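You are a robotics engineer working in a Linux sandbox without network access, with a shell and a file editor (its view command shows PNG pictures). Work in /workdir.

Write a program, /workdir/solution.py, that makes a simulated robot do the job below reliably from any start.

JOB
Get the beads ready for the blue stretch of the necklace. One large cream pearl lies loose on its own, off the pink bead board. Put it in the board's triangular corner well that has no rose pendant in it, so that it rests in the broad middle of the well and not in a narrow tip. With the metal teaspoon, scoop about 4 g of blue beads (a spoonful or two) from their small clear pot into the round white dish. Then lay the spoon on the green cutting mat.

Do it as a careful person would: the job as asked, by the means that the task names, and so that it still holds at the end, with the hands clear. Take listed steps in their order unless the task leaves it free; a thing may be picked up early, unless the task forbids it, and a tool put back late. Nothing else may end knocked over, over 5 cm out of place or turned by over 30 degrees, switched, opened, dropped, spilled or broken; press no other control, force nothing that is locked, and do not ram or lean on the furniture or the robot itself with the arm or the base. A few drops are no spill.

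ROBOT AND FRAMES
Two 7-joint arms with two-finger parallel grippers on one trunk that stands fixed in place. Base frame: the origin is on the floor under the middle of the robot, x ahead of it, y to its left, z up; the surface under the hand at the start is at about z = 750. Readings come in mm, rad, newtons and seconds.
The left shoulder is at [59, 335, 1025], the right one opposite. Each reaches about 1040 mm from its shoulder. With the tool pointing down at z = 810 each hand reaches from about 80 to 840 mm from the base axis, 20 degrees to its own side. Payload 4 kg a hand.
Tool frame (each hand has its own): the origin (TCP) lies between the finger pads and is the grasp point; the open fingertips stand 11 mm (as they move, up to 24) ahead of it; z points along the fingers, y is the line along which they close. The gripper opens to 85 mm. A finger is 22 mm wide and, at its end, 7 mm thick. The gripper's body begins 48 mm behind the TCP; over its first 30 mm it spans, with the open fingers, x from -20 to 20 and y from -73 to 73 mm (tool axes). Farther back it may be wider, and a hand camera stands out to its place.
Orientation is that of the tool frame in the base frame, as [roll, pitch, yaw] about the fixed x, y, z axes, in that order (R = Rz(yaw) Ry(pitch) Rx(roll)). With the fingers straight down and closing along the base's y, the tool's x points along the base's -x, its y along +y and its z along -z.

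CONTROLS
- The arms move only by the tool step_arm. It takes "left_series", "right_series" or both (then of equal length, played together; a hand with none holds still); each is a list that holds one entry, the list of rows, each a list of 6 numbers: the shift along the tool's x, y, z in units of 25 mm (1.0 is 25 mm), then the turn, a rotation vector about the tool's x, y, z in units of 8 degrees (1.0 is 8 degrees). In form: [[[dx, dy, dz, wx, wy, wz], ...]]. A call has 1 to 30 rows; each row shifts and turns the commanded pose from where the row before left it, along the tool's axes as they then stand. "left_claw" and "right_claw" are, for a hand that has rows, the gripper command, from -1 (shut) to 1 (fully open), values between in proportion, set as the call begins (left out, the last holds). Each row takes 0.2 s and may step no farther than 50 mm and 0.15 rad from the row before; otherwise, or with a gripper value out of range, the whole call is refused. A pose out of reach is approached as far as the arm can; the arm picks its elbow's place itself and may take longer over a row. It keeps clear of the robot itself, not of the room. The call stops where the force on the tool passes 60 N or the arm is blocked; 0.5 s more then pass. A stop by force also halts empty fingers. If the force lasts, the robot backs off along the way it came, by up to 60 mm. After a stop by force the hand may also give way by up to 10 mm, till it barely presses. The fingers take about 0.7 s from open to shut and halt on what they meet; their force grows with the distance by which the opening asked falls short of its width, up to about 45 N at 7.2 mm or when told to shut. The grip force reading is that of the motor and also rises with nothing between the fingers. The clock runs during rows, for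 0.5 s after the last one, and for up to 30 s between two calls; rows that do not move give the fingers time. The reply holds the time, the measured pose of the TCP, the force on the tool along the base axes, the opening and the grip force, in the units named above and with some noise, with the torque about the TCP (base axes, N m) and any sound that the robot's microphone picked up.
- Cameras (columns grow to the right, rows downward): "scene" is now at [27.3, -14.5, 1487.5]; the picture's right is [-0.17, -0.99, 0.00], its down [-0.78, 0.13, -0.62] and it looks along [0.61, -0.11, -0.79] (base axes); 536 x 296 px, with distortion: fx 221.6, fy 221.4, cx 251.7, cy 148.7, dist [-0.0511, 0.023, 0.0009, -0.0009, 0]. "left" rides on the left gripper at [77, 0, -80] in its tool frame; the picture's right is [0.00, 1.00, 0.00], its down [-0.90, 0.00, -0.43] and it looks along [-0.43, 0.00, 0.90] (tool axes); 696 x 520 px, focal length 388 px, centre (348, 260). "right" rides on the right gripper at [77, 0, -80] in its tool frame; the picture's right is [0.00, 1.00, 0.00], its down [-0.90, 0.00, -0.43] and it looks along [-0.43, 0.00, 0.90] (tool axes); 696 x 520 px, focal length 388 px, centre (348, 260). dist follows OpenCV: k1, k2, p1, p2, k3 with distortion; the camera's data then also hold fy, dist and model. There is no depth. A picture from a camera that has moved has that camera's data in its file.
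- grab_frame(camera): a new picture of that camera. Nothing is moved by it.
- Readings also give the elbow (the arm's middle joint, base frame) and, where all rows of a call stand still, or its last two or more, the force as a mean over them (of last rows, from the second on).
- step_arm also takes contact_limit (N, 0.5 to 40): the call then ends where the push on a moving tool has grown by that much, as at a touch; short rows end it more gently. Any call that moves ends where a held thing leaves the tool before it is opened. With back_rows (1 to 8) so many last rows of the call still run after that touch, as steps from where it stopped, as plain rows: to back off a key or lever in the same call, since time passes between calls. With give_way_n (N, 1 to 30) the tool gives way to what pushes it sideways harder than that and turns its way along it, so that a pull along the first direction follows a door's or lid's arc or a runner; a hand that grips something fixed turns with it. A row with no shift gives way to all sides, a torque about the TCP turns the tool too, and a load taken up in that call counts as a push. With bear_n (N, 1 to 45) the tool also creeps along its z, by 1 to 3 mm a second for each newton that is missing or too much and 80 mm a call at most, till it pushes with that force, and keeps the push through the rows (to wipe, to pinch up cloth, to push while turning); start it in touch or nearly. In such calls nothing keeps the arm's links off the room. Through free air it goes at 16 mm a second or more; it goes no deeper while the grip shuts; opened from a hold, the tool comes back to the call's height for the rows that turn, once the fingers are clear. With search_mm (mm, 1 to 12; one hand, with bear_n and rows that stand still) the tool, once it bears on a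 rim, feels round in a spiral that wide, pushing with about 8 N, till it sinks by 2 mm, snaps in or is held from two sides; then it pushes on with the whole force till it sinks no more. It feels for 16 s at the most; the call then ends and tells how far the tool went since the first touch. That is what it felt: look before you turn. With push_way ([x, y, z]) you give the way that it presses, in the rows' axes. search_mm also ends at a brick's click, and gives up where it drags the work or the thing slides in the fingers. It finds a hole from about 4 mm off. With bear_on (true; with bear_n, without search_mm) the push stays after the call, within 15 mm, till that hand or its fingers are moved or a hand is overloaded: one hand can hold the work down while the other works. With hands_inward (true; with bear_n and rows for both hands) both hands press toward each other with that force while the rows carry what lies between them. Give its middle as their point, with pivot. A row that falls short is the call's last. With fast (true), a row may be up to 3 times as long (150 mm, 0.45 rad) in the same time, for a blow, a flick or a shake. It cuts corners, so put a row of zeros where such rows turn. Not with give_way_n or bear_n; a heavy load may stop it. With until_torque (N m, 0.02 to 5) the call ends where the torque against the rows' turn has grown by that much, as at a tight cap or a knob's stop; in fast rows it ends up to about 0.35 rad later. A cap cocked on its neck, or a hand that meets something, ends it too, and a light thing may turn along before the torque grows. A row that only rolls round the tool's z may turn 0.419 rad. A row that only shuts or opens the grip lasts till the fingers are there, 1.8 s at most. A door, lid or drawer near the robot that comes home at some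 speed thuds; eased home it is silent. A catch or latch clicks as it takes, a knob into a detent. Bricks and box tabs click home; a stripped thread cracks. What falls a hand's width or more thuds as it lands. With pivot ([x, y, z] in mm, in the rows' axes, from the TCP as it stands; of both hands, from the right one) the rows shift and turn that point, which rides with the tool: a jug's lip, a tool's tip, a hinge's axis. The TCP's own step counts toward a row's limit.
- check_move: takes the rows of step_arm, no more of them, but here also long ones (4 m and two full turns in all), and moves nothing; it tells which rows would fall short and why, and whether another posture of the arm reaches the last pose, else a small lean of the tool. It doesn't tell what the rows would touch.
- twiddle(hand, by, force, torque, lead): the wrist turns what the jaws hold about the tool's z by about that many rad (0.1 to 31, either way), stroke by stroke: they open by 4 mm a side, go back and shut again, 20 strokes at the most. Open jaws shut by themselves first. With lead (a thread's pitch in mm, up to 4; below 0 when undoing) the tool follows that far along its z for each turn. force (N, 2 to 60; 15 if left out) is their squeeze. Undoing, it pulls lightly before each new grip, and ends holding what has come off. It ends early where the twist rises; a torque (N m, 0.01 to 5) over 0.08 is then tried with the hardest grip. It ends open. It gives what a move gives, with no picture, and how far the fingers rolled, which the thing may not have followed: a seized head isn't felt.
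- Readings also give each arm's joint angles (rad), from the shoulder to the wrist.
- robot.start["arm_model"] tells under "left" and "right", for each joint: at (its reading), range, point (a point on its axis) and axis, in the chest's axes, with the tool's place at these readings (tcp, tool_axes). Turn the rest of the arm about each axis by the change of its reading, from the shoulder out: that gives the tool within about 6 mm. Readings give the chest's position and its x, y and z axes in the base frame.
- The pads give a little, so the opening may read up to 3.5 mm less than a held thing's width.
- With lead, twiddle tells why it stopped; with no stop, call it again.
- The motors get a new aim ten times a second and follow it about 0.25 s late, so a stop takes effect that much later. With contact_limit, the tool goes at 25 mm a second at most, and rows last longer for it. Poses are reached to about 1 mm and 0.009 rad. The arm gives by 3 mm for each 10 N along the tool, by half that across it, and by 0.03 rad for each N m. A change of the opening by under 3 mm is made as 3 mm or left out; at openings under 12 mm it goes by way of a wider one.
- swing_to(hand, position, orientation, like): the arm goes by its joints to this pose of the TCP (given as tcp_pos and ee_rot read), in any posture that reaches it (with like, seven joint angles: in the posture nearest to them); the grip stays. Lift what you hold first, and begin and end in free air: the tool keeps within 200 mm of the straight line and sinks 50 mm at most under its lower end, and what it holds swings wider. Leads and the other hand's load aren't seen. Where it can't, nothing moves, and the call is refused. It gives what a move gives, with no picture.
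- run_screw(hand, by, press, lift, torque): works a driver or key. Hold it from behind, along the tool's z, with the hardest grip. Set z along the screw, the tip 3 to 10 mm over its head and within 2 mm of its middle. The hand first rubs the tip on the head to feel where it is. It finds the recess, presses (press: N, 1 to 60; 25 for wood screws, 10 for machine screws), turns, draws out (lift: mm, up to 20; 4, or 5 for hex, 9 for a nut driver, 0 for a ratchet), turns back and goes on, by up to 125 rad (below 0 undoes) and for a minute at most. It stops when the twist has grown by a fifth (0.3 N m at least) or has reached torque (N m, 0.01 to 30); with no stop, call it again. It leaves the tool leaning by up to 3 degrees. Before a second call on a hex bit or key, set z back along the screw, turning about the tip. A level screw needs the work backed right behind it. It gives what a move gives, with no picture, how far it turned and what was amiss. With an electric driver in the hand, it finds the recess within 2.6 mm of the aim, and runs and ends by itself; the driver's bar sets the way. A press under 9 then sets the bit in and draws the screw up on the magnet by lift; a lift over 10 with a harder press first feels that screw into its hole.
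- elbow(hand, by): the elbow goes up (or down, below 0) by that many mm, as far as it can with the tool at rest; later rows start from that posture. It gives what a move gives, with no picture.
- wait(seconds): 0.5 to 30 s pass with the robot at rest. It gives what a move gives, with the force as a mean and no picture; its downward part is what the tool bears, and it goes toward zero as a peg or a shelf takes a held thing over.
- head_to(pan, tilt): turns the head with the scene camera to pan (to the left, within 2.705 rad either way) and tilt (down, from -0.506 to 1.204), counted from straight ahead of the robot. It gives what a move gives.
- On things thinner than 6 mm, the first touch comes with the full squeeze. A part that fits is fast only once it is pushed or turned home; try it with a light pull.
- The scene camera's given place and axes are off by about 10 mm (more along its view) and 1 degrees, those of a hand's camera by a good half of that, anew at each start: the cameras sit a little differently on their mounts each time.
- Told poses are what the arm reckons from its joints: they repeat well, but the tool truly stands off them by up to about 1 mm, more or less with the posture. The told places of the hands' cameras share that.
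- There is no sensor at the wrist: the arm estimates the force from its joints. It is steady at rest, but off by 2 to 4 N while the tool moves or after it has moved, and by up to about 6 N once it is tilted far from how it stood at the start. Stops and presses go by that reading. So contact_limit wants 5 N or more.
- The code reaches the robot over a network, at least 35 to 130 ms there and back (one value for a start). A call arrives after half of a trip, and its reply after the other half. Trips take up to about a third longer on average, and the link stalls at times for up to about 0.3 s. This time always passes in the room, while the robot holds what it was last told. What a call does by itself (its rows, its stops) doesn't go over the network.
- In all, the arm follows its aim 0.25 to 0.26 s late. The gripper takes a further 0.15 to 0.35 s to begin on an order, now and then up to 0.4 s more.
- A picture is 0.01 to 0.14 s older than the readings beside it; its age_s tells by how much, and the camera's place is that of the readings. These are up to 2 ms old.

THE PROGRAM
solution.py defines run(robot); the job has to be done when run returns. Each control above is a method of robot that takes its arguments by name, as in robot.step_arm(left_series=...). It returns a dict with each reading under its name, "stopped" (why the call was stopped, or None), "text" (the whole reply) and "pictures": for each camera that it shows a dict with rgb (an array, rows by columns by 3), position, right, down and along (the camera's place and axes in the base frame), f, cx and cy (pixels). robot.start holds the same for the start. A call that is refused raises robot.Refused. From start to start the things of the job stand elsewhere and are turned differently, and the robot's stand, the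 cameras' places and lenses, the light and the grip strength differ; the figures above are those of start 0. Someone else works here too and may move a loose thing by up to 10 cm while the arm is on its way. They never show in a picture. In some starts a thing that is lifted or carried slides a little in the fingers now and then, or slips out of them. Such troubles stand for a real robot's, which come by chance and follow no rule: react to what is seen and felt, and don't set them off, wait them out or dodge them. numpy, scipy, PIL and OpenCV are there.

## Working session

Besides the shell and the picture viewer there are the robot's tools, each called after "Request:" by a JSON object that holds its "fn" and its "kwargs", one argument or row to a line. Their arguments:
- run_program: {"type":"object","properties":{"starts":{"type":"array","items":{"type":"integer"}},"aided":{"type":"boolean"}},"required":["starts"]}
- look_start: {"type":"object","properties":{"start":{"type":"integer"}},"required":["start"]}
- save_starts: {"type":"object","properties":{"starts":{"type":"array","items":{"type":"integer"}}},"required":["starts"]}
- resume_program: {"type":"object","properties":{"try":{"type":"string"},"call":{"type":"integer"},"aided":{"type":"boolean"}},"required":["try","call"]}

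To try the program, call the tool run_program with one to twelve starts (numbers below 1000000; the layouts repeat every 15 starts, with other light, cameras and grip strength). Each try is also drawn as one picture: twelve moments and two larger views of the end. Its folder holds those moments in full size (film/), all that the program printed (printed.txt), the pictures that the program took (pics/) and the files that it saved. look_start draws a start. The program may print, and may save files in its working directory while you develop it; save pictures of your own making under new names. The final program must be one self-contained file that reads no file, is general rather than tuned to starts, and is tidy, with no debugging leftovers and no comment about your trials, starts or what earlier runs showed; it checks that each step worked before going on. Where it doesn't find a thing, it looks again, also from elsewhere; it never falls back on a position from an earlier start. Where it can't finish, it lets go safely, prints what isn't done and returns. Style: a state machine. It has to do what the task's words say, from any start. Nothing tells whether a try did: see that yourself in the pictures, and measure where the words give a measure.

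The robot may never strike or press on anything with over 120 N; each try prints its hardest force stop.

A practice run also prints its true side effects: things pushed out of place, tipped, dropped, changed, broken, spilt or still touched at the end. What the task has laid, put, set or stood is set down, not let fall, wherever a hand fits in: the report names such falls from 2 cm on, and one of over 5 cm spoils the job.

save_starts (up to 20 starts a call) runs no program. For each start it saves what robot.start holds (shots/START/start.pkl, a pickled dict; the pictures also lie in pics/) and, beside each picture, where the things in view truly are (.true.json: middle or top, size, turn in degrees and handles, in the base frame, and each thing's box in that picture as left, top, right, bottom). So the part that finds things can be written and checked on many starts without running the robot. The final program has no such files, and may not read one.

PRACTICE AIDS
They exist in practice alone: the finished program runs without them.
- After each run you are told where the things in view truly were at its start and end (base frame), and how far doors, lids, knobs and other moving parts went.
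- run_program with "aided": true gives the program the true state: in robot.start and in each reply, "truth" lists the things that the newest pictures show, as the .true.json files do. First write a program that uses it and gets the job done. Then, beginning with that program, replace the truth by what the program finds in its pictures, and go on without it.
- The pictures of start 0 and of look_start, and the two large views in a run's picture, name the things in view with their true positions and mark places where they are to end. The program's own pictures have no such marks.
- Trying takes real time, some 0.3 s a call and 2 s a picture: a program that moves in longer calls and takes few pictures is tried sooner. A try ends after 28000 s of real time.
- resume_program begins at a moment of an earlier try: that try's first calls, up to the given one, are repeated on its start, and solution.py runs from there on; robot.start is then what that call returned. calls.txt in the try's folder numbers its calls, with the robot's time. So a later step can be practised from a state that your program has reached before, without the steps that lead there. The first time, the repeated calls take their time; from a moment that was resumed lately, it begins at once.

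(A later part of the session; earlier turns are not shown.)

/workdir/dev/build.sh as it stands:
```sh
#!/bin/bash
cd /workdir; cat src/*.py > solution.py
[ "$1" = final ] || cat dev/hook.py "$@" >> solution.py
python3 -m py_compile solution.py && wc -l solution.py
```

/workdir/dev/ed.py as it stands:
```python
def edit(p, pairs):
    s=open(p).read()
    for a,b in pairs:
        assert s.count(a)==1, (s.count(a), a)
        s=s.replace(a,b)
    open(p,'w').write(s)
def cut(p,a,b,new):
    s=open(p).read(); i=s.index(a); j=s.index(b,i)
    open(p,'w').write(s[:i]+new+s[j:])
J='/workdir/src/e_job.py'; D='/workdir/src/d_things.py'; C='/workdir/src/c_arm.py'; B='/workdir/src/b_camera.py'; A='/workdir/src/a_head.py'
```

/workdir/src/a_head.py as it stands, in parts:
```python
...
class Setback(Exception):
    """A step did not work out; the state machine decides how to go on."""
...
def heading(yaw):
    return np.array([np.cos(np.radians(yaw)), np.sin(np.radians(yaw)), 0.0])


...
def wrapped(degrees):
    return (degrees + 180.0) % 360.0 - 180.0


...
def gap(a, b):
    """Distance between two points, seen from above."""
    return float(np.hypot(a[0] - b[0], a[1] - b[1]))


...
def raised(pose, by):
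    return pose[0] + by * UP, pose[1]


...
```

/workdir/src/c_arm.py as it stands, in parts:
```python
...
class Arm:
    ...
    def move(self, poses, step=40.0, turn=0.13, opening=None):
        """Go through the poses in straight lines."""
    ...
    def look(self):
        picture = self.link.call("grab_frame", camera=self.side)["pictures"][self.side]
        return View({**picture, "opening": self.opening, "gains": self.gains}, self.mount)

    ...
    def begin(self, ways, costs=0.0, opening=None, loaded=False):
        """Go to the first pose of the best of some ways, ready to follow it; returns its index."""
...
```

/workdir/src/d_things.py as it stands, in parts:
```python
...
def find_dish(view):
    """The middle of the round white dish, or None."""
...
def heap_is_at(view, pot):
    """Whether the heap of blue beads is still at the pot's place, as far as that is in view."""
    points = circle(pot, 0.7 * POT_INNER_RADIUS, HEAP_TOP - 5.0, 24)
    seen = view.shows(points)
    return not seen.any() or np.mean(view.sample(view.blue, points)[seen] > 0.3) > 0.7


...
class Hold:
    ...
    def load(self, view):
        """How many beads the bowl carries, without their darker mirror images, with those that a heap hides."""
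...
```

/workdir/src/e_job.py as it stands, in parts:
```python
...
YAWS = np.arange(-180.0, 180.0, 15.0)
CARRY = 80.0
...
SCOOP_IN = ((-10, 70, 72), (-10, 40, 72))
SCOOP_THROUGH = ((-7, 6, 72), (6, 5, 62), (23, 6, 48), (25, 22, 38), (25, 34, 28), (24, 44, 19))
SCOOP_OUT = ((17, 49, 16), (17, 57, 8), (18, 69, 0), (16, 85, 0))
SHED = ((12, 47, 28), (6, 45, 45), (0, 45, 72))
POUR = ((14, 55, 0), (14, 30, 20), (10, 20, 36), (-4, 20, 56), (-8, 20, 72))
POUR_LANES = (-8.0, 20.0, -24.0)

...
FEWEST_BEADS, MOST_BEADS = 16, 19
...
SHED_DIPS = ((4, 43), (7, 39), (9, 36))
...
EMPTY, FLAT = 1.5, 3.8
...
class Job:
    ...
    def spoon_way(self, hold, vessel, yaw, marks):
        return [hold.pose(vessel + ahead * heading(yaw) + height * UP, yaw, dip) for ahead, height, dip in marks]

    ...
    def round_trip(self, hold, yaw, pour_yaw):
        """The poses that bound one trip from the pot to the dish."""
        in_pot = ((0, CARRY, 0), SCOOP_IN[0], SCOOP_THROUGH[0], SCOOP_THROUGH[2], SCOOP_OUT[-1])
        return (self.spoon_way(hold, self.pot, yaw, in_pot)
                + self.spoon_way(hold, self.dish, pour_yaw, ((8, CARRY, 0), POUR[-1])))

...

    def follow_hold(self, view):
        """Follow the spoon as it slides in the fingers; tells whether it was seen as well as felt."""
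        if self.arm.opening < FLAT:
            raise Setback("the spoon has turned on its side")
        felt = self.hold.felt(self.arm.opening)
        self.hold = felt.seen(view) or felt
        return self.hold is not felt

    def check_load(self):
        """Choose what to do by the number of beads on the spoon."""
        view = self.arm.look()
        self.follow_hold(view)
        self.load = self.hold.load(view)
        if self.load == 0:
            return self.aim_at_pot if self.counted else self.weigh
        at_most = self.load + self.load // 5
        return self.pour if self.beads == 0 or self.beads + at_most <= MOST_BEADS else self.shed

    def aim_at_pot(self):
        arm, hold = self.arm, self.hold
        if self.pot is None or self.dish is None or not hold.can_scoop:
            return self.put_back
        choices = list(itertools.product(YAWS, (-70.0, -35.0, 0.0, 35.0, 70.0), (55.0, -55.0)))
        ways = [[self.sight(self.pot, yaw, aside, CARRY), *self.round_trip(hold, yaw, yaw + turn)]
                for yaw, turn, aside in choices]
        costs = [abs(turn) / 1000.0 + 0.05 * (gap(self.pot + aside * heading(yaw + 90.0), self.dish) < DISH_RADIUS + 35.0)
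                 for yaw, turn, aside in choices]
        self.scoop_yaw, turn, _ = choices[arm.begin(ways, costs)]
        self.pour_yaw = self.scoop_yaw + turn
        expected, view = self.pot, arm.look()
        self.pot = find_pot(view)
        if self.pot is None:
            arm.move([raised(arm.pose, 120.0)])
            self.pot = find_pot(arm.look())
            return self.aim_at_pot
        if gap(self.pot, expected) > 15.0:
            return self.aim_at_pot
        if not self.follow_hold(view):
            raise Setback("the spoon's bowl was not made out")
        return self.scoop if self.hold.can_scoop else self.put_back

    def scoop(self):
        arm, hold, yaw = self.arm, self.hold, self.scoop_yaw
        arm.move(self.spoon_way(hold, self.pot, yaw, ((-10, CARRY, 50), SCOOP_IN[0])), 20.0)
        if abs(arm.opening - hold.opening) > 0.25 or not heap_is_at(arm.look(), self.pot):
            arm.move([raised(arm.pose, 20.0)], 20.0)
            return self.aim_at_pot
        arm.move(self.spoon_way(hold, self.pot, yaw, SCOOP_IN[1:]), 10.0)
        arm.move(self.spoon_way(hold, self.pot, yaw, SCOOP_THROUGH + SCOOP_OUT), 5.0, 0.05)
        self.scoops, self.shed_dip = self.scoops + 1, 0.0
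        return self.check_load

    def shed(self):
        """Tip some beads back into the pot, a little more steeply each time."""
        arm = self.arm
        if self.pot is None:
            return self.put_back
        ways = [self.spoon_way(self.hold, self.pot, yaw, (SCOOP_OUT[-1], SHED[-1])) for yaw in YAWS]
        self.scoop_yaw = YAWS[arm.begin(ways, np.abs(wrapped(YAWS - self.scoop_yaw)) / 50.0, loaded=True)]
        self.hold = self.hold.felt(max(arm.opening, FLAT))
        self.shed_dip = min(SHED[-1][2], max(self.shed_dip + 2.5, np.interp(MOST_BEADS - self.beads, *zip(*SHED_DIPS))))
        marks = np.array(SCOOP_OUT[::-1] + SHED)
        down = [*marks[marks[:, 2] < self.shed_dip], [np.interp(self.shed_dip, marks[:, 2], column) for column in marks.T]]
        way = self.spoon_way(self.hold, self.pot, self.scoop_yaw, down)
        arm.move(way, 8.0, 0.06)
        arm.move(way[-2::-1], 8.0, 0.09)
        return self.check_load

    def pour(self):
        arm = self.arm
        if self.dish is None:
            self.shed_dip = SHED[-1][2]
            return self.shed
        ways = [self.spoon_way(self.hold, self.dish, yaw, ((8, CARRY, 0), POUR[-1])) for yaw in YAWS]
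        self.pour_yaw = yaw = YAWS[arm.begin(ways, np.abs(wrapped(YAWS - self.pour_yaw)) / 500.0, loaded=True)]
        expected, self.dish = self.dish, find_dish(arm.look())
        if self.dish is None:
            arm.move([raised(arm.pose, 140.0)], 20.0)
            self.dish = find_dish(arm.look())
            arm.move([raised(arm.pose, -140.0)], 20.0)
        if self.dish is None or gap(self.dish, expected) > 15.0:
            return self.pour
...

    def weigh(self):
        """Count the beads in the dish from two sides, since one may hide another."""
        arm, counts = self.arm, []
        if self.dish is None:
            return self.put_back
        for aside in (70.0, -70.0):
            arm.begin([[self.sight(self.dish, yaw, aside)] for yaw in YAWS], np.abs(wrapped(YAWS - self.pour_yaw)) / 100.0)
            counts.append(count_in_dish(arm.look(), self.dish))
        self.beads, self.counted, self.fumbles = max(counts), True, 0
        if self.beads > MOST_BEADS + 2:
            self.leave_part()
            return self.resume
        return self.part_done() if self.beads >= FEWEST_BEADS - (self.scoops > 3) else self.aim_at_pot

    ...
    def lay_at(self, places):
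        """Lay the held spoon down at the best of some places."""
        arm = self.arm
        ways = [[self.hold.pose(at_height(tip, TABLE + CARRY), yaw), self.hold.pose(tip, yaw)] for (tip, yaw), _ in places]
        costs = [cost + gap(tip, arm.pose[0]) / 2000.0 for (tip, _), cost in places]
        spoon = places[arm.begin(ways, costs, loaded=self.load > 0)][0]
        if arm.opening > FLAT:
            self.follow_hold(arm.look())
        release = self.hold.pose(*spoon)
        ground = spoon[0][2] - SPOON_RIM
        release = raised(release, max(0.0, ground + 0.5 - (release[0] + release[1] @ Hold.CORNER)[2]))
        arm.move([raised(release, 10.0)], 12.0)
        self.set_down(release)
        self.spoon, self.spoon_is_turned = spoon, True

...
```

View /tmp/a.png

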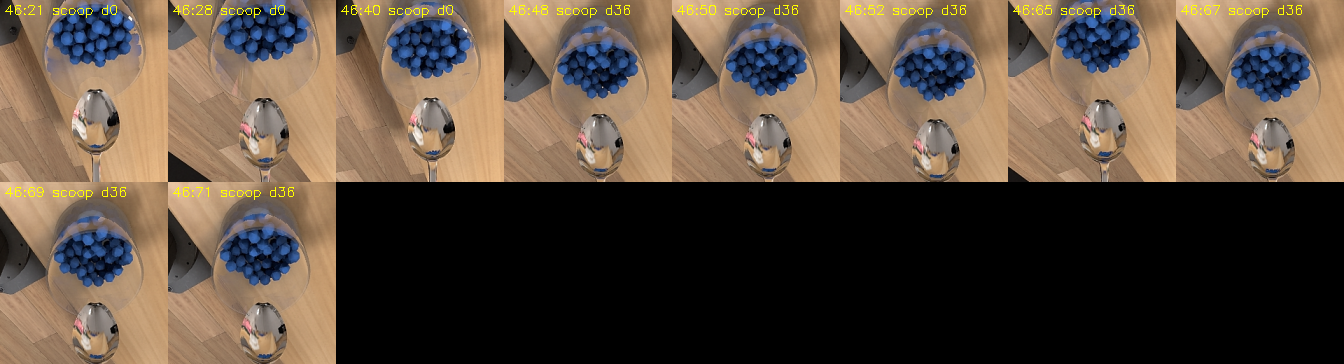

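```bash
cd /workdir && python3 - <<'EOF'
exec(open('dev/ed.py').read())
edit(D,[("[seen] > 0.3) > 0.7","[seen] > 0.3) > 0.45")])
edit(J,[
("""SCOOP_THROUGH = ((-7, 6, 72), (6, 5, 62), (23, 6, 48), (25, 22, 38), (25, 34, 28), (24, 44, 19))
""","""SCOOP_UNDER = ((-7, 6, 72), (6, 5, 62), (23, 6, 48))
SCOOP_UP = ((25, 22, 38), (25, 34, 28), (24, 44, 19))
"""),
("""POUR = ((14, 55, 0), (14, 30, 20), (10, 20, 36), (-4, 20, 56), (-8, 20, 72))
""","""# While pouring, the fingers and the handle stay higher than the pot, which may stand behind the dish.
POUR = ((14, 76, 0), (14, 44, 20), (10, 21, 36), (-4, 20, 56), (-8, 20, 72))
POUR_OUT = ((0, 34, 35), (12, 62, 10), (30, 76, 0))
"""),
("SCOOP_THROUGH[0], SCOOP_THROUGH[2], SCOOP_OUT[-1])","SCOOP_UNDER[0], SCOOP_UNDER[-1], SCOOP_OUT[-1])"),
("""    def follow_hold(self, view):
        \"\"\"Follow the spoon as it slides in the fingers; tells whether it was seen as well as felt.\"\"\"
        if self.arm.opening < FLAT:
            raise Setback("the spoon has turned on its side")
        felt = self.hold.felt(self.arm.opening)
        self.hold = felt.seen(view) or felt
        return self.hold is not felt
""","""    def feel_hold(self):
        \"\"\"Follow a slide of the spoon by the fingers' opening; tells whether there was one.\"\"\"
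        slid = self.arm.opening > FLAT and abs(self.arm.opening - self.hold.opening) > 0.25
        if slid:
            self.hold = self.hold.felt(self.arm.opening)
        return slid

    def see_hold(self, view):
        \"\"\"Follow the spoon as it slides and turns in the fingers; tells whether it was made out.\"\"\"
        if self.arm.opening < FLAT:
            raise Setback("the spoon has turned on its side")
        self.feel_hold()
        seen = self.hold.seen(view)
        self.hold = seen or self.hold
        return seen is not None

    def guide(self, vessel, yaw, marks, step, turn=0.13):
        \"\"\"Lead the bowl's tip along a way through a vessel.\"\"\"
        self.feel_hold()
        self.arm.move(self.spoon_way(self.hold, vessel, yaw, marks), step, turn)
"""),
("        self.follow_hold(view)\n        self.load","        self.see_hold(view)\n        self.load"),
("if not self.follow_hold(view):","if not self.see_hold(view):"),
("            self.follow_hold(arm.look())","            self.see_hold(arm.look())"),
])
cut(J,"    def scoop(self):","    def weigh(self):",'''    def scoop(self):
        arm, pot, yaw = self.arm, self.pot, self.scoop_yaw
        arm.move(self.spoon_way(self.hold, pot, yaw, ((-10, CARRY, 50), SCOOP_IN[0])), 20.0)
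        if self.feel_hold() or arm.opening < FLAT or not heap_is_at(arm.look(), pot):
            arm.move([raised(arm.pose, 20.0)], 20.0)
            return self.aim_at_pot
        self.guide(pot, yaw, SCOOP_IN[1:], 10.0)
        self.guide(pot, yaw, SCOOP_UNDER, 5.0, 0.05)
        self.guide(pot, yaw, SCOOP_UP + SCOOP_OUT, 5.0, 0.05)
        self.scoops, self.shed_dip = self.scoops + 1, 0.0
        return self.check_load

    def shed(self):
        """Tip some beads back into the pot, a little more steeply each time."""
        if self.pot is None:
            return self.put_back
        ways = [self.spoon_way(self.hold, self.pot, yaw, (SCOOP_OUT[-1], SHED[-1])) for yaw in YAWS]
        self.scoop_yaw = yaw = YAWS[self.arm.begin(ways, np.abs(wrapped(YAWS - self.scoop_yaw)) / 50.0, loaded=True)]
        self.shed_dip = min(SHED[-1][2], max(self.shed_dip + 2.5, np.interp(MOST_BEADS - self.beads, *zip(*SHED_DIPS))))
        marks = np.array(SCOOP_OUT[::-1] + SHED)
        down = [*marks[marks[:, 2] < self.shed_dip], [np.interp(self.shed_dip, marks[:, 2], column) for column in marks.T]]
        self.guide(self.pot, yaw, down, 8.0, 0.06)
        self.guide(self.pot, yaw, down[-2::-1], 8.0, 0.09)
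        return self.check_load

    def pour(self):
        arm = self.arm
        if self.dish is None:
            self.shed_dip = SHED[-1][2]
            return self.shed
        ways = [self.spoon_way(self.hold, self.dish, yaw, ((8, CARRY, 0), POUR[-1])) for yaw in YAWS]
        self.pour_yaw = yaw = YAWS[arm.begin(ways, np.abs(wrapped(YAWS - self.pour_yaw)) / 500.0, loaded=True)]
        expected, self.dish = self.dish, find_dish(arm.look())
        if self.dish is None:
            arm.move([raised(arm.pose, 140.0)], 20.0)
            self.dish = find_dish(arm.look())
            arm.move([raised(arm.pose, -140.0)], 20.0)
        if self.dish is None or gap(self.dish, expected) > 15.0:
            return self.pour
        lane = self.dish + POUR_LANES[self.pours % len(POUR_LANES)] * heading(yaw + 90.0)
        self.pours, self.counted = self.pours + 1, False
        for _ in range(3):
            self.guide(lane, yaw, POUR, 6.0, 0.06)
            self.guide(lane, yaw, POUR_OUT, 10.0)
            self.feel_hold()
            self.load = self.hold.load(arm.look())
            if self.load == 0:
                break
        return self.weigh

''')
EOF
grep -n "follow_hold\|SCOOP_THROUGH\|felt(" src/*.py; dev/build.sh
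```

```text
src/d_things.py:311:    def felt(self, opening):
src/e_job.py:546:        seen = self.hold.felt(arm.opening).seen(arm.look(), roll=4.0)
src/e_job.py:561:            self.hold = self.hold.felt(self.arm.opening)
1688 solution.py
```

Request:
{"fn": "run_program", "kwargs": {
  "starts": [51,52,53,54,55,56,57,58,59,73],
  "aided": true
}}

```text
start 51: the program ran to its end; ended at 236 s after 141 calls; force stops 0; side effects: none; picture: runs/027_start51/film.png
truly, at the start (base frame, mm): 8 mm cream pearl bead middle [550.0, -210.0, 754.0], turned -90.0 degrees; bead board corner well top [694.0, -142.0, 755.0], turned -90.0 degrees; teaspoon middle [490.0, 416.0, 757.0], turned -94.0 degrees; pot of blue beads middle [354.0, -178.0, 780.0], turned -50.0 degrees; sorting dish middle [439.0, 195.0, 766.0], turned 10.0 degrees; cutting mat middle [818.0, -50.0, 751.0], turned -90.0 degrees; gold lobster clasp middle [721.0, -74.0, 766.0], turned -76.0 degrees; beading line spool middle [771.0, 166.0, 773.0], turned -90.0 degrees; cream pearl bead middle [699.0, -26.0, 766.0], turned -77.0 degrees; blue pearl bead middle [701.0, -20.0, 766.0], turned -75.0 degrees; inner strung pearl middle [761.0, 143.0, 757.0], turned -130.0 degrees; cream pearl bead middle [703.0, -15.0, 766.0], turned -32.0 degrees; cream pearl bead middle [722.0, -36.0, 766.0], turned -89.0 degrees; microfibre cloth middle [708.0, 483.0, 753.0], its own corners [[603.0, 581.0, 754.0], [607.0, 384.0, 753.0], [806.0, 388.0, 753.0], [801.0, 585.0, 754.0]], 100% lying open; rose pendant middle [680.0, 16.0, 769.0], turned -90.0 degrees; cream pearl bead middle [706.0, -10.0, 766.0], turned -89.0 degrees
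truly, at the end (base frame, mm): bead board corner well top [694.0, -143.0, 755.0], turned -89.0 degrees; teaspoon middle [664.0, 160.0, 760.0], turned 60.0 degrees; pot of blue beads middle [352.0, -180.0, 780.0], turned -44.0 degrees; sorting dish middle [439.0, 195.0, 766.0], turned 10.0 degrees; cutting mat middle [818.0, -50.0, 751.0], turned -90.0 degrees
truly, parts that move: 4 mm silver ring lid turns from 0 (shut) to 105 (open) degrees: -0 at the start, -0 to -0 on the way, -0 at the end; 4 mm gold ring lid turns from 0 (shut) to 105 (open) degrees: -0 at the start, -0 to -0 on the way, -0 at the end; 5 mm silver ring lid turns from 0 (shut) to 105 (open) degrees: -0 at the start, -0 to -0 on the way, -0 at the end; 5 mm gold ring lid turns from 0 (shut) to 105 (open) degrees: -0 at the start, -0 to -0 on the way, -0 at the end; 6 mm silver ring lid turns from 0 (shut) to 105 (open) degrees: -0 at the start, -0 to -0 on the way, -0 at the end; 6 mm gold ring lid turns from 0 (shut) to 105 (open) degrees: -0 at the start, -0 to -0 on the way, -0 at the end; beading line end turns from 0 (shut) to 150 (open) degrees: 0 at the start, 0 to 0 on the way, 0 at the end
The job is done; the dish holds 17 beads, about 3.9 g.

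start 52: the program ran to its end; ended at 186 s after 115 calls; force stops 0; side effects: none; picture: runs/027_start52/film.png
truly, at the start (base frame, mm): 8 mm cream pearl bead middle [550.0, -210.0, 754.0], turned -90.0 degrees; bead board corner well top [694.0, -142.0, 755.0], turned -90.0 degrees; teaspoon middle [430.0, 320.0, 757.0], turned -70.0 degrees; pot of blue beads middle [530.0, -11.0, 780.0], turned 13.0 degrees; sorting dish middle [381.0, 49.0, 766.0], turned 9.0 degrees; cutting mat middle [818.0, -50.0, 751.0], turned -90.0 degrees; rose pendant middle [680.0, 15.0, 769.0], turned -90.0 degrees; beading line spool middle [771.0, 166.0, 773.0], turned -90.0 degrees; pliers middle [678.0, -488.0, 758.0], turned -20.0 degrees; 8 mm purple pearl bead middle [806.0, -357.0, 758.0], turned -139.0 degrees; 4 mm silver ring lid middle [819.0, 123.0, 767.0], turned to -0.0 degrees (shut 0.0, open 105.0); 4 mm gold ring lid middle [819.0, 91.0, 767.0], turned to -0.0 degrees (shut 0.0, open 105.0); 10 mm pink pearl bead middle [837.0, -303.0, 759.0], turned -88.0 degrees
truly, at the end (base frame, mm): 8 mm cream pearl bead middle [693.0, -143.0, 759.0], turned -89.0 degrees; bead board corner well top [695.0, -142.0, 755.0], turned -90.0 degrees; teaspoon middle [679.0, 145.0, 760.0], turned -45.0 degrees; pot of blue beads middle [529.0, -12.0, 780.0], turned 14.0 degrees; sorting dish middle [381.0, 49.0, 766.0], turned 9.0 degrees; cutting mat middle [818.0, -50.0, 751.0], turned -90.0 degrees
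truly, parts that move: 4 mm silver ring lid turns from 0 (shut) to 105 (open) degrees: -0 at the start, -0 to -0 on the way, -0 at the end; 4 mm gold ring lid turns from 0 (shut) to 105 (open) degrees: -0 at the start, -0 to -0 on the way, -0 at the end; 5 mm silver ring lid turns from 0 (shut) to 105 (open) degrees: -0 at the start, -0 to -0 on the way, -0 at the end; 5 mm gold ring lid turns from 0 (shut) to 105 (open) degrees: -0 at the start, -0 to -0 on the way, -0 at the end; 6 mm silver ring lid turns from 0 (shut) to 105 (open) degrees: -0 at the start, -0 to -0 on the way, -0 at the end; 6 mm gold ring lid turns from 0 (shut) to 105 (open) degrees: -0 at the start, -0 to -0 on the way, -0 at the end; 7 mm silver ring lid turns from 0 (shut) to 105 (open) degrees: -0 at the start, -0 to -0 on the way, -0 at the end
The job is done; the dish holds 16 beads, about 3.7 g.

start 53: the program ran to its end; ended at 267 s after 166 calls; force stops 0; side effects: none; picture: runs/027_start53/film.png
truly, at the start (base frame, mm): 8 mm cream pearl bead middle [500.0, -260.0, 754.0], turned -90.0 degrees; bead board corner well top [644.0, -192.0, 755.0], turned -90.0 degrees; teaspoon middle [436.0, 312.0, 757.0], turned 2.0 degrees; pot of blue beads middle [444.0, -18.0, 780.0], turned -110.0 degrees; sorting dish middle [328.0, 134.0, 766.0], turned 172.0 degrees; cutting mat middle [768.0, -100.0, 751.0], turned -90.0 degrees; cream pearl bead middle [643.0, -103.0, 766.0], turned -145.0 degrees; cream pearl bead middle [644.0, -98.0, 766.0], turned -162.0 degrees; cream pearl bead middle [644.0, -92.0, 766.0], turned -69.0 degrees; gold lobster clasp middle [671.0, -124.0, 766.0], turned -76.0 degrees; beading line spool middle [721.0, 116.0,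 773.0], turned -90.0 degrees; blue pearl bead middle [645.0, -87.0, 766.0], turned -120.0 degrees; cream pearl bead middle [647.0, -81.0, 766.0], turned -74.0 degrees; cream pearl bead middle [649.0, -76.0, 766.0], turned -77.0 degrees; blue pearl bead middle [651.0, -70.0, 766.0], turned -75.0 degrees; cream pearl bead middle [672.0, -86.0, 766.0], turned -89.0 degrees
truly, at the end (base frame, mm): bead board corner well top [644.0, -193.0, 755.0], turned -89.0 degrees; teaspoon middle [613.0, 103.0, 760.0], turned 60.0 degrees; pot of blue beads middle [444.0, -18.0, 780.0], turned -110.0 degrees; sorting dish middle [328.0, 134.0, 766.0], turned 172.0 degrees; cutting mat middle [768.0, -100.0, 751.0], turned -90.0 degrees; gift box lid middle [600.0, 720.0, 758.0], turned -94.0 degrees; pliers middle [628.0, -538.0, 758.0], turned -20.0 degrees
truly, parts that move: 4 mm silver ring lid turns from 0 (shut) to 105 (open) degrees: -0 at the start, -0 to -0 on the way, -0 at the end; 4 mm gold ring lid turns from 0 (shut) to 105 (open) degrees: -0 at the start, -0 to -0 on the way, -0 at the end; 5 mm silver ring lid turns from 0 (shut) to 105 (open) degrees: -0 at the start, -0 to -0 on the way, -0 at the end; 5 mm gold ring lid turns from 0 (shut) to 105 (open) degrees: -0 at the start, -0 to -0 on the way, -0 at the end; 6 mm silver ring lid turns from 0 (shut) to 105 (open) degrees: -0 at the start, -0 to -0 on the way, -0 at the end; 6 mm gold ring lid turns from 0 (shut) to 105 (open) degrees: -0 at the start, -0 to -0 on the way, -0 at the end; 7 mm silver ring lid turns from 0 (shut) to 105 (open) degrees: -0 at the start, -0 to -0 on the way, -0 at the end; bead organiser lid turns from 0 (shut) to 110 (open) degrees: -0 at the start, -0 to -0 on the way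, -0 at the end
The job is done; the dish holds 18 beads, about 4.1 g.

start 54: the program ran to its end; ended at 195 s after 125 calls; force stops 0; side effects: none; picture: runs/027_start54/film.png
truly, at the start (base frame, mm): 8 mm cream pearl bead middle [500.0, -260.0, 754.0], turned -90.0 degrees; bead board corner well top [644.0, -192.0, 755.0], turned -90.0 degrees; teaspoon middle [328.0, 354.0, 757.0], turned -144.0 degrees; pot of blue beads middle [342.0, -87.0, 780.0], turned 19.0 degrees; sorting dish middle [394.0, 48.0, 766.0], turned -169.0 degrees; cutting mat middle [768.0, -100.0, 751.0], turned -90.0 degrees; rose pendant middle [630.0, -35.0, 769.0], turned -90.0 degrees; beading line spool middle [721.0, 116.0, 773.0], turned -90.0 degrees; pliers middle [628.0, -538.0, 758.0], turned -20.0 degrees; 8 mm purple pearl bead middle [750.0, -384.0, 758.0], turned -86.0 degrees; 8 mm purple pearl bead middle [754.0, -399.0, 758.0], turned -43.0 degrees; 8 mm purple pearl bead middle [756.0, -407.0, 758.0], turned -139.0 degrees; 4 mm silver ring lid middle [769.0, 73.0, 767.0], turned to -0.0 degrees (shut 0.0, open 105.0); 10 mm pink pearl bead middle [787.0, -353.0, 759.0], turned -88.0 degrees; 4 mm gold ring lid middle [769.0, 41.0, 767.0], turned to -0.0 degrees (shut 0.0, open 105.0); 10 mm pink pearl bead middle [792.0, -338.0, 759.0], turned -43.0 degrees
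truly, at the end (base frame, mm): 8 mm cream pearl bead middle [643.0, -194.0, 759.0], turned -90.0 degrees; bead board corner well top [644.0, -193.0, 755.0], turned -89.0 degrees; teaspoon middle [632.0, 96.0, 760.0], turned -45.0 degrees; pot of blue beads middle [343.0, -87.0, 780.0], turned 19.0 degrees; sorting dish middle [394.0, 48.0, 766.0], turned -169.0 degrees; cutting mat middle [768.0, -100.0, 751.0], turned -90.0 degrees; gift box lid middle [600.0, 720.0, 758.0], turned -94.0 degrees; pliers middle [628.0, -538.0, 758.0], turned -20.0 degrees
truly, parts that move: 4 mm silver ring lid turns from 0 (shut) to 105 (open) degrees: -0 at the start, -0 to -0 on the way, -0 at the end; 4 mm gold ring lid turns from 0 (shut) to 105 (open) degrees: -0 at the start, -0 to -0 on the way, -0 at the end; 5 mm silver ring lid turns from 0 (shut) to 105 (open) degrees: -0 at the start, -0 to -0 on the way, -0 at the end; 5 mm gold ring lid turns from 0 (shut) to 105 (open) degrees: -0 at the start, -0 to -0 on the way, -0 at the end; 6 mm silver ring lid turns from 0 (shut) to 105 (open) degrees: -0 at the start, -0 to -0 on the way, -0 at the end; 6 mm gold ring lid turns from 0 (shut) to 105 (open) degrees: -0 at the start, -0 to -0 on the way, -0 at the end; 7 mm silver ring lid turns from 0 (shut) to 105 (open) degrees: -0 at the start, -0 to -0 on the way, -0 at the end; beading line end turns from 0 (shut) to 150 (open) degrees: 0 at the start, 0 to 0 on the way, 0 at the end
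take_spoon: the spoon is not where it was seen
The job is done; the dish holds 16 beads, about 3.7 g.

start 55: the program ran to its end; ended at 188 s after 118 calls; force stops 0; side effects: none; picture: runs/027_start55/film.png
truly, at the start (base frame, mm): 8 mm cream pearl bead middle [600.0, -160.0, 754.0], turned -90.0 degrees; bead board corner well top [744.0, -92.0, 755.0], turned -90.0 degrees; teaspoon middle [429.0, 60.0, 757.0], turned -100.0 degrees; pot of blue beads middle [432.0, -181.0, 780.0], turned 105.0 degrees; sorting dish middle [566.0, 56.0, 766.0], turned -173.0 degrees; cutting mat middle [868.0, 0.0, 751.0], turned -90.0 degrees; rose pendant middle [730.0, 65.0, 769.0], turned -90.0 degrees; beading line spool middle [821.0, 216.0, 773.0], turned -90.0 degrees; pliers middle [728.0, -438.0, 758.0], turned -20.0 degrees; 4 mm silver ring lid middle [869.0, 173.0, 767.0], turned to -0.0 degrees (shut 0.0, open 105.0); 4 mm gold ring lid middle [869.0, 141.0, 767.0], turned to -0.0 degrees (shut 0.0, open 105.0)
truly, at the end (base frame, mm): 8 mm cream pearl bead middle [743.0, -93.0, 759.0], turned -90.0 degrees; bead board corner well top [744.0, -93.0, 755.0], turned -90.0 degrees; teaspoon middle [728.0, 198.0, 760.0], turned -45.0 degrees; pot of blue beads middle [431.0, -181.0, 780.0], turned 100.0 degrees; sorting dish middle [566.0, 56.0, 766.0], turned -173.0 degrees; cutting mat middle [868.0, 0.0, 751.0], turned -90.0 degrees
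truly, parts that move: 4 mm silver ring lid turns from 0 (shut) to 105 (open) degrees: -0 at the start, -0 to -0 on the way, -0 at the end; 4 mm gold ring lid turns from 0 (shut) to 105 (open) degrees: -0 at the start, -0 to -0 on the way, -0 at the end; 5 mm silver ring lid turns from 0 (shut) to 105 (open) degrees: -0 at the start, -0 to -0 on the way, -0 at the end; 5 mm gold ring lid turns from 0 (shut) to 105 (open) degrees: -0 at the start, -0 to -0 on the way, -0 at the end; 6 mm silver ring lid turns from 0 (shut) to 105 (open) degrees: -0 at the start, -0 to -0 on the way, -0 at the end; 6 mm gold ring lid turns from 0 (shut) to 105 (open) degrees: -0 at the start, -0 to -0 on the way, -0 at the end; 7 mm silver ring lid turns from 0 (shut) to 105 (open) degrees: -0 at the start, -0 to -0 on the way, -0 at the end; beading line end turns from 0 (shut) to 150 (open) degrees: 0 at the start, 0 to 0 on the way, 0 at the end
The job is done; the dish holds 16 beads, about 3.7 g.

start 56: the program ran to its end; ended at 253 s after 154 calls; force stops 0; side effects: none; picture: runs/027_start56/film.png
truly, at the start (base frame, mm): 8 mm cream pearl bead middle [550.0, -160.0, 754.0], turned -90.0 degrees; bead board corner well top [694.0, -92.0, 755.0], turned -90.0 degrees; teaspoon middle [518.0, 366.0, 757.0], turned -17.0 degrees; pot of blue beads middle [470.0, 87.0, 780.0], turned -147.0 degrees; sorting dish middle [501.0, 220.0, 766.0], turned -29.0 degrees; cutting mat middle [818.0, 0.0, 751.0], turned -90.0 degrees; pliers middle [678.0, -438.0, 758.0], turned -20.0 degrees; rose pendant middle [680.0, 65.0, 769.0], turned -90.0 degrees; 8 mm purple pearl bead middle [800.0, -284.0, 758.0], turned -86.0 degrees; 8 mm purple pearl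 bead middle [804.0, -299.0, 758.0], turned -43.0 degrees; 8 mm purple pearl bead middle [806.0, -307.0, 758.0], turned -139.0 degrees; beading line spool middle [771.0, 216.0, 773.0], turned -90.0 degrees; 10 mm pink pearl bead middle [837.0, -253.0, 759.0], turned -88.0 degrees; 10 mm pink pearl bead middle [842.0, -238.0, 759.0], turned -43.0 degrees; 10 mm pink pearl bead middle [849.0, -230.0, 759.0], turned -167.0 degrees; 10 mm pink pearl bead middle [848.0, -253.0, 759.0], turned 36.0 degrees
truly, at the end (base frame, mm): 8 mm cream pearl bead middle [693.0, -94.0, 759.0], turned -90.0 degrees; bead board corner well top [694.0, -94.0, 755.0], turned -89.0 degrees; teaspoon middle [680.0, 194.0, 760.0], turned -45.0 degrees; pot of blue beads middle [469.0, 86.0, 780.0], turned -145.0 degrees; sorting dish middle [501.0, 220.0, 766.0], turned -29.0 degrees; cutting mat middle [818.0, 0.0, 751.0], turned -90.0 degrees
truly, parts that move: bead organiser lid turns from 0 (shut) to 110 (open) degrees: -0 at the start, -0 to -0 on the way, -0 at the end; 4 mm silver ring lid turns from 0 (shut) to 105 (open) degrees: -0 at the start, -0 to -0 on the way, -0 at the end; 4 mm gold ring lid turns from 0 (shut) to 105 (open) degrees: -0 at the start, -0 to -0 on the way, -0 at the end; 5 mm silver ring lid turns from 0 (shut) to 105 (open) degrees: -0 at the start, -0 to -0 on the way, -0 at the end; 5 mm gold ring lid turns from 0 (shut) to 105 (open) degrees: -0 at the start, -0 to -0 on the way, -0 at the end; 6 mm silver ring lid turns from 0 (shut) to 105 (open) degrees: -0 at the start, -0 to -0 on the way, -0 at the end; 6 mm gold ring lid turns from 0 (shut) to 105 (open) degrees: -0 at the start, -0 to -0 on the way, -0 at the end; 7 mm silver ring lid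 turns from 0 (shut) to 105 (open) degrees: -0 at the start, -0 to -0 on the way, -0 at the end
The job is done; the dish holds 20 beads, about 4.6 g.

start 57: the program ran to its end; ended at 1077 s after 523 calls; force stops 0; side effects: bead spoon tipped; picture: runs/027_start57/film.png
truly, at the start (base frame, mm): 8 mm cream pearl bead middle [550.0, -210.0, 754.0], turned -90.0 degrees; bead board corner well top [694.0, -142.0, 755.0], turned -90.0 degrees; teaspoon middle [458.0, 217.0, 757.0], turned 172.0 degrees; pot of blue beads middle [545.0, -22.0, 780.0], turned 163.0 degrees; sorting dish middle [517.0, 114.0, 766.0], turned 81.0 degrees; cutting mat middle [818.0, -50.0, 751.0], turned -90.0 degrees; rose pendant middle [680.0, 15.0, 769.0], turned -90.0 degrees; beading line spool middle [771.0, 166.0, 773.0], turned -90.0 degrees; cream pearl bead middle [728.0, 15.0, 766.0], turned 157.0 degrees; cream pearl bead middle [742.0, 25.0, 766.0], turned -100.0 degrees; cream pearl bead middle [698.0, -87.0, 766.0], turned -100.0 degrees; cream pearl bead middle [696.0, -82.0, 766.0], turned -44.0 degrees; 4 mm silver ring lid middle [819.0, 123.0, 767.0], turned to -0.0 degrees (shut 0.0, open 105.0); 4 mm gold ring lid middle [819.0, 91.0, 767.0], turned to -0.0 degrees (shut 0.0, open 105.0); pliers middle [678.0, -488.0, 758.0], turned -20.0 degrees; 5 mm silver ring lid middle [840.0, 124.0, 767.0], turned to -0.0 degrees (shut 0.0, open 105.0)
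truly, at the end (base frame, mm): bead board corner well top [695.0, -144.0, 755.0], turned -89.0 degrees; teaspoon middle [560.0, 5.0, 810.0], turned -117.0 degrees; pot of blue beads middle [547.0, -21.0, 780.0], turned 164.0 degrees; sorting dish middle [517.0, 114.0, 766.0], turned 81.0 degrees; cutting mat middle [818.0, -50.0, 751.0], turned -90.0 degrees
truly, parts that move: 4 mm silver ring lid turns from 0 (shut) to 105 (open) degrees: -0 at the start, -0 to -0 on the way, -0 at the end; 4 mm gold ring lid turns from 0 (shut) to 105 (open) degrees: -0 at the start, -0 to -0 on the way, -0 at the end; 5 mm silver ring lid turns from 0 (shut) to 105 (open) degrees: -0 at the start, -0 to -0 on the way, -0 at the end; bead organiser lid turns from 0 (shut) to 110 (open) degrees: -0 at the start, -0 to -0 on the way, -0 at the end; 5 mm gold ring lid turns from 0 (shut) to 105 (open) degrees: -0 at the start, -0 to -0 on the way, -0 at the end; 6 mm silver ring lid turns from 0 (shut) to 105 (open) degrees: -0 at the start, -0 to -0 on the way, -0 at the end; 6 mm gold ring lid turns from 0 (shut) to 105 (open) degrees: -0 at the start, -0 to -0 on the way, -0 at the end; 7 mm silver ring lid turns from 0 (shut) to 105 (open) degrees: -0 at the start, -0 to -0 on the way, -0 at the end
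scoop: stopped in row 17 (left hand): the held thing left the tool; the commanded pose is now the measured one
plan_spoon: there is no free place from which to take the spoon
plan_spoon: there is no free place from which to take the spoon
plan_spoon: there is no free place from which to take the spoon
shift_spoon: the spoon is not where it was seen
plan_spoon: there is no free place from which to take the spoon
plan_spoon: there is no free place from which to take the spoon
plan_spoon: the spoon is nowhere to be seen
plan_spoon: there is no free place from which to take the spoon
shift_spoon: the spoon is not where it was seen
shift_spoon: the left hand cannot get there
shift_spoon: the left hand cannot get there
shift_spoon: the left hand cannot get there
shift_spoon: the spoon is not where it was seen
shift_spoon: the left hand cannot get there
shift_spoon: the spoon is not where it was seen
plan_spoon: the spoon is nowhere to be seen
shift_spoon: the spoon is not where it was seen
Not done: the dish is not seen to hold about 4 g of beads; the spoon is not seen to lie on the mat.

start 58: the program ran to its end; ended at 288 s after 171 calls; force stops 0; side effects: none; picture: runs/027_start58/film.png
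truly, at the start (base frame, mm): 8 mm cream pearl bead middle [550.0, -210.0, 754.0], turned -90.0 degrees; bead board corner well top [694.0, -142.0, 755.0], turned -90.0 degrees; teaspoon middle [491.0, 348.0, 757.0], turned -10.0 degrees; pot of blue beads middle [534.0, -27.0, 780.0], turned -6.0 degrees; sorting dish middle [490.0, 90.0, 766.0], turned -90.0 degrees; cutting mat middle [818.0, -50.0, 751.0], turned -90.0 degrees; rose pendant middle [680.0, 15.0, 769.0], turned -90.0 degrees; beading line spool middle [771.0, 166.0, 773.0], turned -90.0 degrees; gold eye pin middle [766.0, -57.0, 756.0], turned -90.0 degrees
truly, at the end (base frame, mm): bead board corner well top [695.0, -143.0, 755.0], turned -90.0 degrees; teaspoon middle [664.0, 161.0, 760.0], turned 60.0 degrees; pot of blue beads middle [533.0, -27.0, 780.0], turned -4.0 degrees; sorting dish middle [490.0, 90.0, 766.0], turned -90.0 degrees; cutting mat middle [818.0, -50.0, 751.0], turned -90.0 degrees
truly, parts that move: 4 mm silver ring lid turns from 0 (shut) to 105 (open) degrees: -0 at the start, -0 to -0 on the way, -0 at the end; 4 mm gold ring lid turns from 0 (shut) to 105 (open) degrees: -0 at the start, -0 to -0 on the way, -0 at the end; 5 mm silver ring lid turns from 0 (shut) to 105 (open) degrees: -0 at the start, -0 to -0 on the way, -0 at the end; 5 mm gold ring lid turns from 0 (shut) to 105 (open) degrees: -0 at the start, -0 to -0 on the way, -0 at the end; 6 mm silver ring lid turns from 0 (shut) to 105 (open) degrees: -0 at the start, -0 to -0 on the way, -0 at the end; 6 mm gold ring lid turns from 0 (shut) to 105 (open) degrees: -0 at the start, -0 to -0 on the way, -0 at the end; 7 mm silver ring lid turns from 0 (shut) to 105 (open) degrees: -0 at the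 start, -0 to -0 on the way, -0 at the end; beading line end turns from 0 (shut) to 150 (open) degrees: 0 at the start, 0 to 0 on the way, 0 at the end
The job is done; the dish holds 17 beads, about 3.9 g.

start 59: the program ran to its end; ended at 219 s after 136 calls; force stops 0; side effects: none; picture: runs/027_start59/film.png
truly, at the start (base frame, mm): 8 mm cream pearl bead middle [550.0, -160.0, 754.0], turned -90.0 degrees; bead board corner well top [694.0, -92.0, 755.0], turned -90.0 degrees; teaspoon middle [447.0, 290.0, 757.0], turned 168.0 degrees; pot of blue beads middle [437.0, -37.0, 780.0], turned 52.0 degrees; sorting dish middle [522.0, 120.0, 766.0], turned -168.0 degrees; cutting mat middle [818.0, 0.0, 751.0], turned -90.0 degrees; rose pendant middle [680.0, 65.0, 769.0], turned -90.0 degrees; beading line spool middle [771.0, 216.0, 773.0], turned -90.0 degrees; pliers middle [678.0, -438.0, 758.0], turned -20.0 degrees; 4 mm silver ring lid middle [819.0, 173.0, 767.0], turned to -0.0 degrees (shut 0.0, open 105.0); 8 mm purple pearl bead middle [804.0, -299.0, 758.0], turned -43.0 degrees; 8 mm purple pearl bead middle [806.0, -307.0, 758.0], turned -139.0 degrees; 4 mm gold ring lid middle [819.0, 141.0, 767.0], turned to -0.0 degrees (shut 0.0, open 105.0); 5 mm silver ring lid middle [840.0, 174.0, 767.0], turned to -0.0 degrees (shut 0.0, open 105.0); 5 mm gold ring lid middle [840.0, 140.0, 767.0], turned to -0.0 degrees (shut 0.0, open 105.0); 10 mm pink pearl bead middle [842.0, -238.0, 759.0], turned -43.0 degrees
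truly, at the end (base frame, mm): 8 mm cream pearl bead middle [692.0, -94.0, 759.0], turned -89.0 degrees; bead board corner well top [694.0, -94.0, 755.0], turned -89.0 degrees; teaspoon middle [681.0, 195.0, 760.0], turned -45.0 degrees; pot of blue beads middle [438.0, -36.0, 780.0], turned 50.0 degrees; sorting dish middle [522.0, 120.0, 766.0], turned -168.0 degrees; cutting mat middle [818.0, 0.0, 751.0], turned -90.0 degrees
truly, parts that move: 4 mm silver ring lid turns from 0 (shut) to 105 (open) degrees: -0 at the start, -0 to -0 on the way, -0 at the end; 4 mm gold ring lid turns from 0 (shut) to 105 (open) degrees: -0 at the start, -0 to -0 on the way, -0 at the end; 5 mm silver ring lid turns from 0 (shut) to 105 (open) degrees: -0 at the start, -0 to -0 on the way, -0 at the end; 5 mm gold ring lid turns from 0 (shut) to 105 (open) degrees: -0 at the start, -0 to -0 on the way, -0 at the end; bead organiser lid turns from 0 (shut) to 110 (open) degrees: -0 at the start, -0 to -0 on the way, -0 at the end; 6 mm silver ring lid turns from 0 (shut) to 105 (open) degrees: -0 at the start, -0 to -0 on the way, -0 at the end; 6 mm gold ring lid turns from 0 (shut) to 105 (open) degrees: -0 at the start, -0 to -0 on the way, -0 at the end; 7 mm silver ring lid turns from 0 (shut) to 105 (open) degrees: -0 at the start, -0 to -0 on the way, -0 at the end
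The job is done; the dish holds 17 beads, about 3.9 g.

start 73: the program ran to its end; ended at 482 s after 286 calls; force stops 0; side effects: none; picture: runs/027_start73/film.png
truly, at the start (base frame, mm): 8 mm cream pearl bead middle [550.0, -210.0, 754.0], turned -90.0 degrees; bead board corner well top [694.0, -142.0, 755.0], turned -90.0 degrees; teaspoon middle [491.0, 348.0, 757.0], turned -10.0 degrees; pot of blue beads middle [534.0, -27.0, 780.0], turned -6.0 degrees; sorting dish middle [490.0, 90.0, 766.0], turned -90.0 degrees; cutting mat middle [818.0, -50.0, 751.0], turned -90.0 degrees; gold lobster clasp middle [721.0, -74.0, 766.0], turned -76.0 degrees; rose pendant middle [680.0, 15.0, 769.0], turned -90.0 degrees; beading line spool middle [771.0, 166.0, 773.0], turned -90.0 degrees; gold eye pin middle [766.0, -57.0, 756.0], turned -90.0 degrees; gold head pin middle [772.0, -54.0, 756.0], turned -86.0 degrees; bead design board middle [816.0, -57.0, 759.0], turned -90.0 degrees; 4 mm silver ring lid middle [819.0, 123.0, 767.0], turned to -0.0 degrees (shut 0.0, open 105.0); 8 mm purple pearl bead middle [800.0, -334.0, 758.0], turned -86.0 degrees; 4 mm gold ring lid middle [819.0, 91.0, 767.0], turned to -0.0 degrees (shut 0.0, open 105.0); microfibre cloth middle [708.0, 483.0, 753.0], its own corners [[603.0, 581.0, 754.0], [608.0, 384.0, 753.0], [806.0, 388.0, 753.0], [802.0, 585.0, 754.0]], 100% lying open
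truly, at the end (base frame, mm): bead board corner well top [695.0, -143.0, 755.0], turned -90.0 degrees; teaspoon middle [713.0, -242.0, 760.0], turned 15.0 degrees; pot of blue beads middle [533.0, -22.0, 780.0], turned -6.0 degrees; sorting dish middle [490.0, 90.0, 766.0], turned -90.0 degrees; cutting mat middle [818.0, -50.0, 751.0], turned -90.0 degrees
truly, parts that move: 4 mm silver ring lid turns from 0 (shut) to 105 (open) degrees: -0 at the start, -0 to -0 on the way, -0 at the end; 4 mm gold ring lid turns from 0 (shut) to 105 (open) degrees: -0 at the start, -0 to -0 on the way, -0 at the end; 5 mm silver ring lid turns from 0 (shut) to 105 (open) degrees: -0 at the start, -0 to -0 on the way, -0 at the end; 5 mm gold ring lid turns from 0 (shut) to 105 (open) degrees: -0 at the start, -0 to -0 on the way, -0 at the end; 6 mm silver ring lid turns from 0 (shut) to 105 (open) degrees: -0 at the start, -0 to -0 on the way, -0 at the end; 6 mm gold ring lid turns from 0 (shut) to 105 (open) degrees: -0 at the start, -0 to -0 on the way, -0 at the end; 7 mm silver ring lid turns from 0 (shut) to 105 (open) degrees: -0 at the start, -0 to -0 on the way, -0 at the end; beading line end turns from 0 (shut) to 150 (open) degrees: 0 at the start, 0 to 0 on the way, 0 at the end
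take_spoon: stopped in row 5 (right hand): the held thing left the tool; the commanded pose is now the measured one
take_spoon: stopped in row 7 (right hand): the held thing left the tool; the commanded pose is now the measured one
The job is done; the dish holds 18 beads, about 4.1 g.
```

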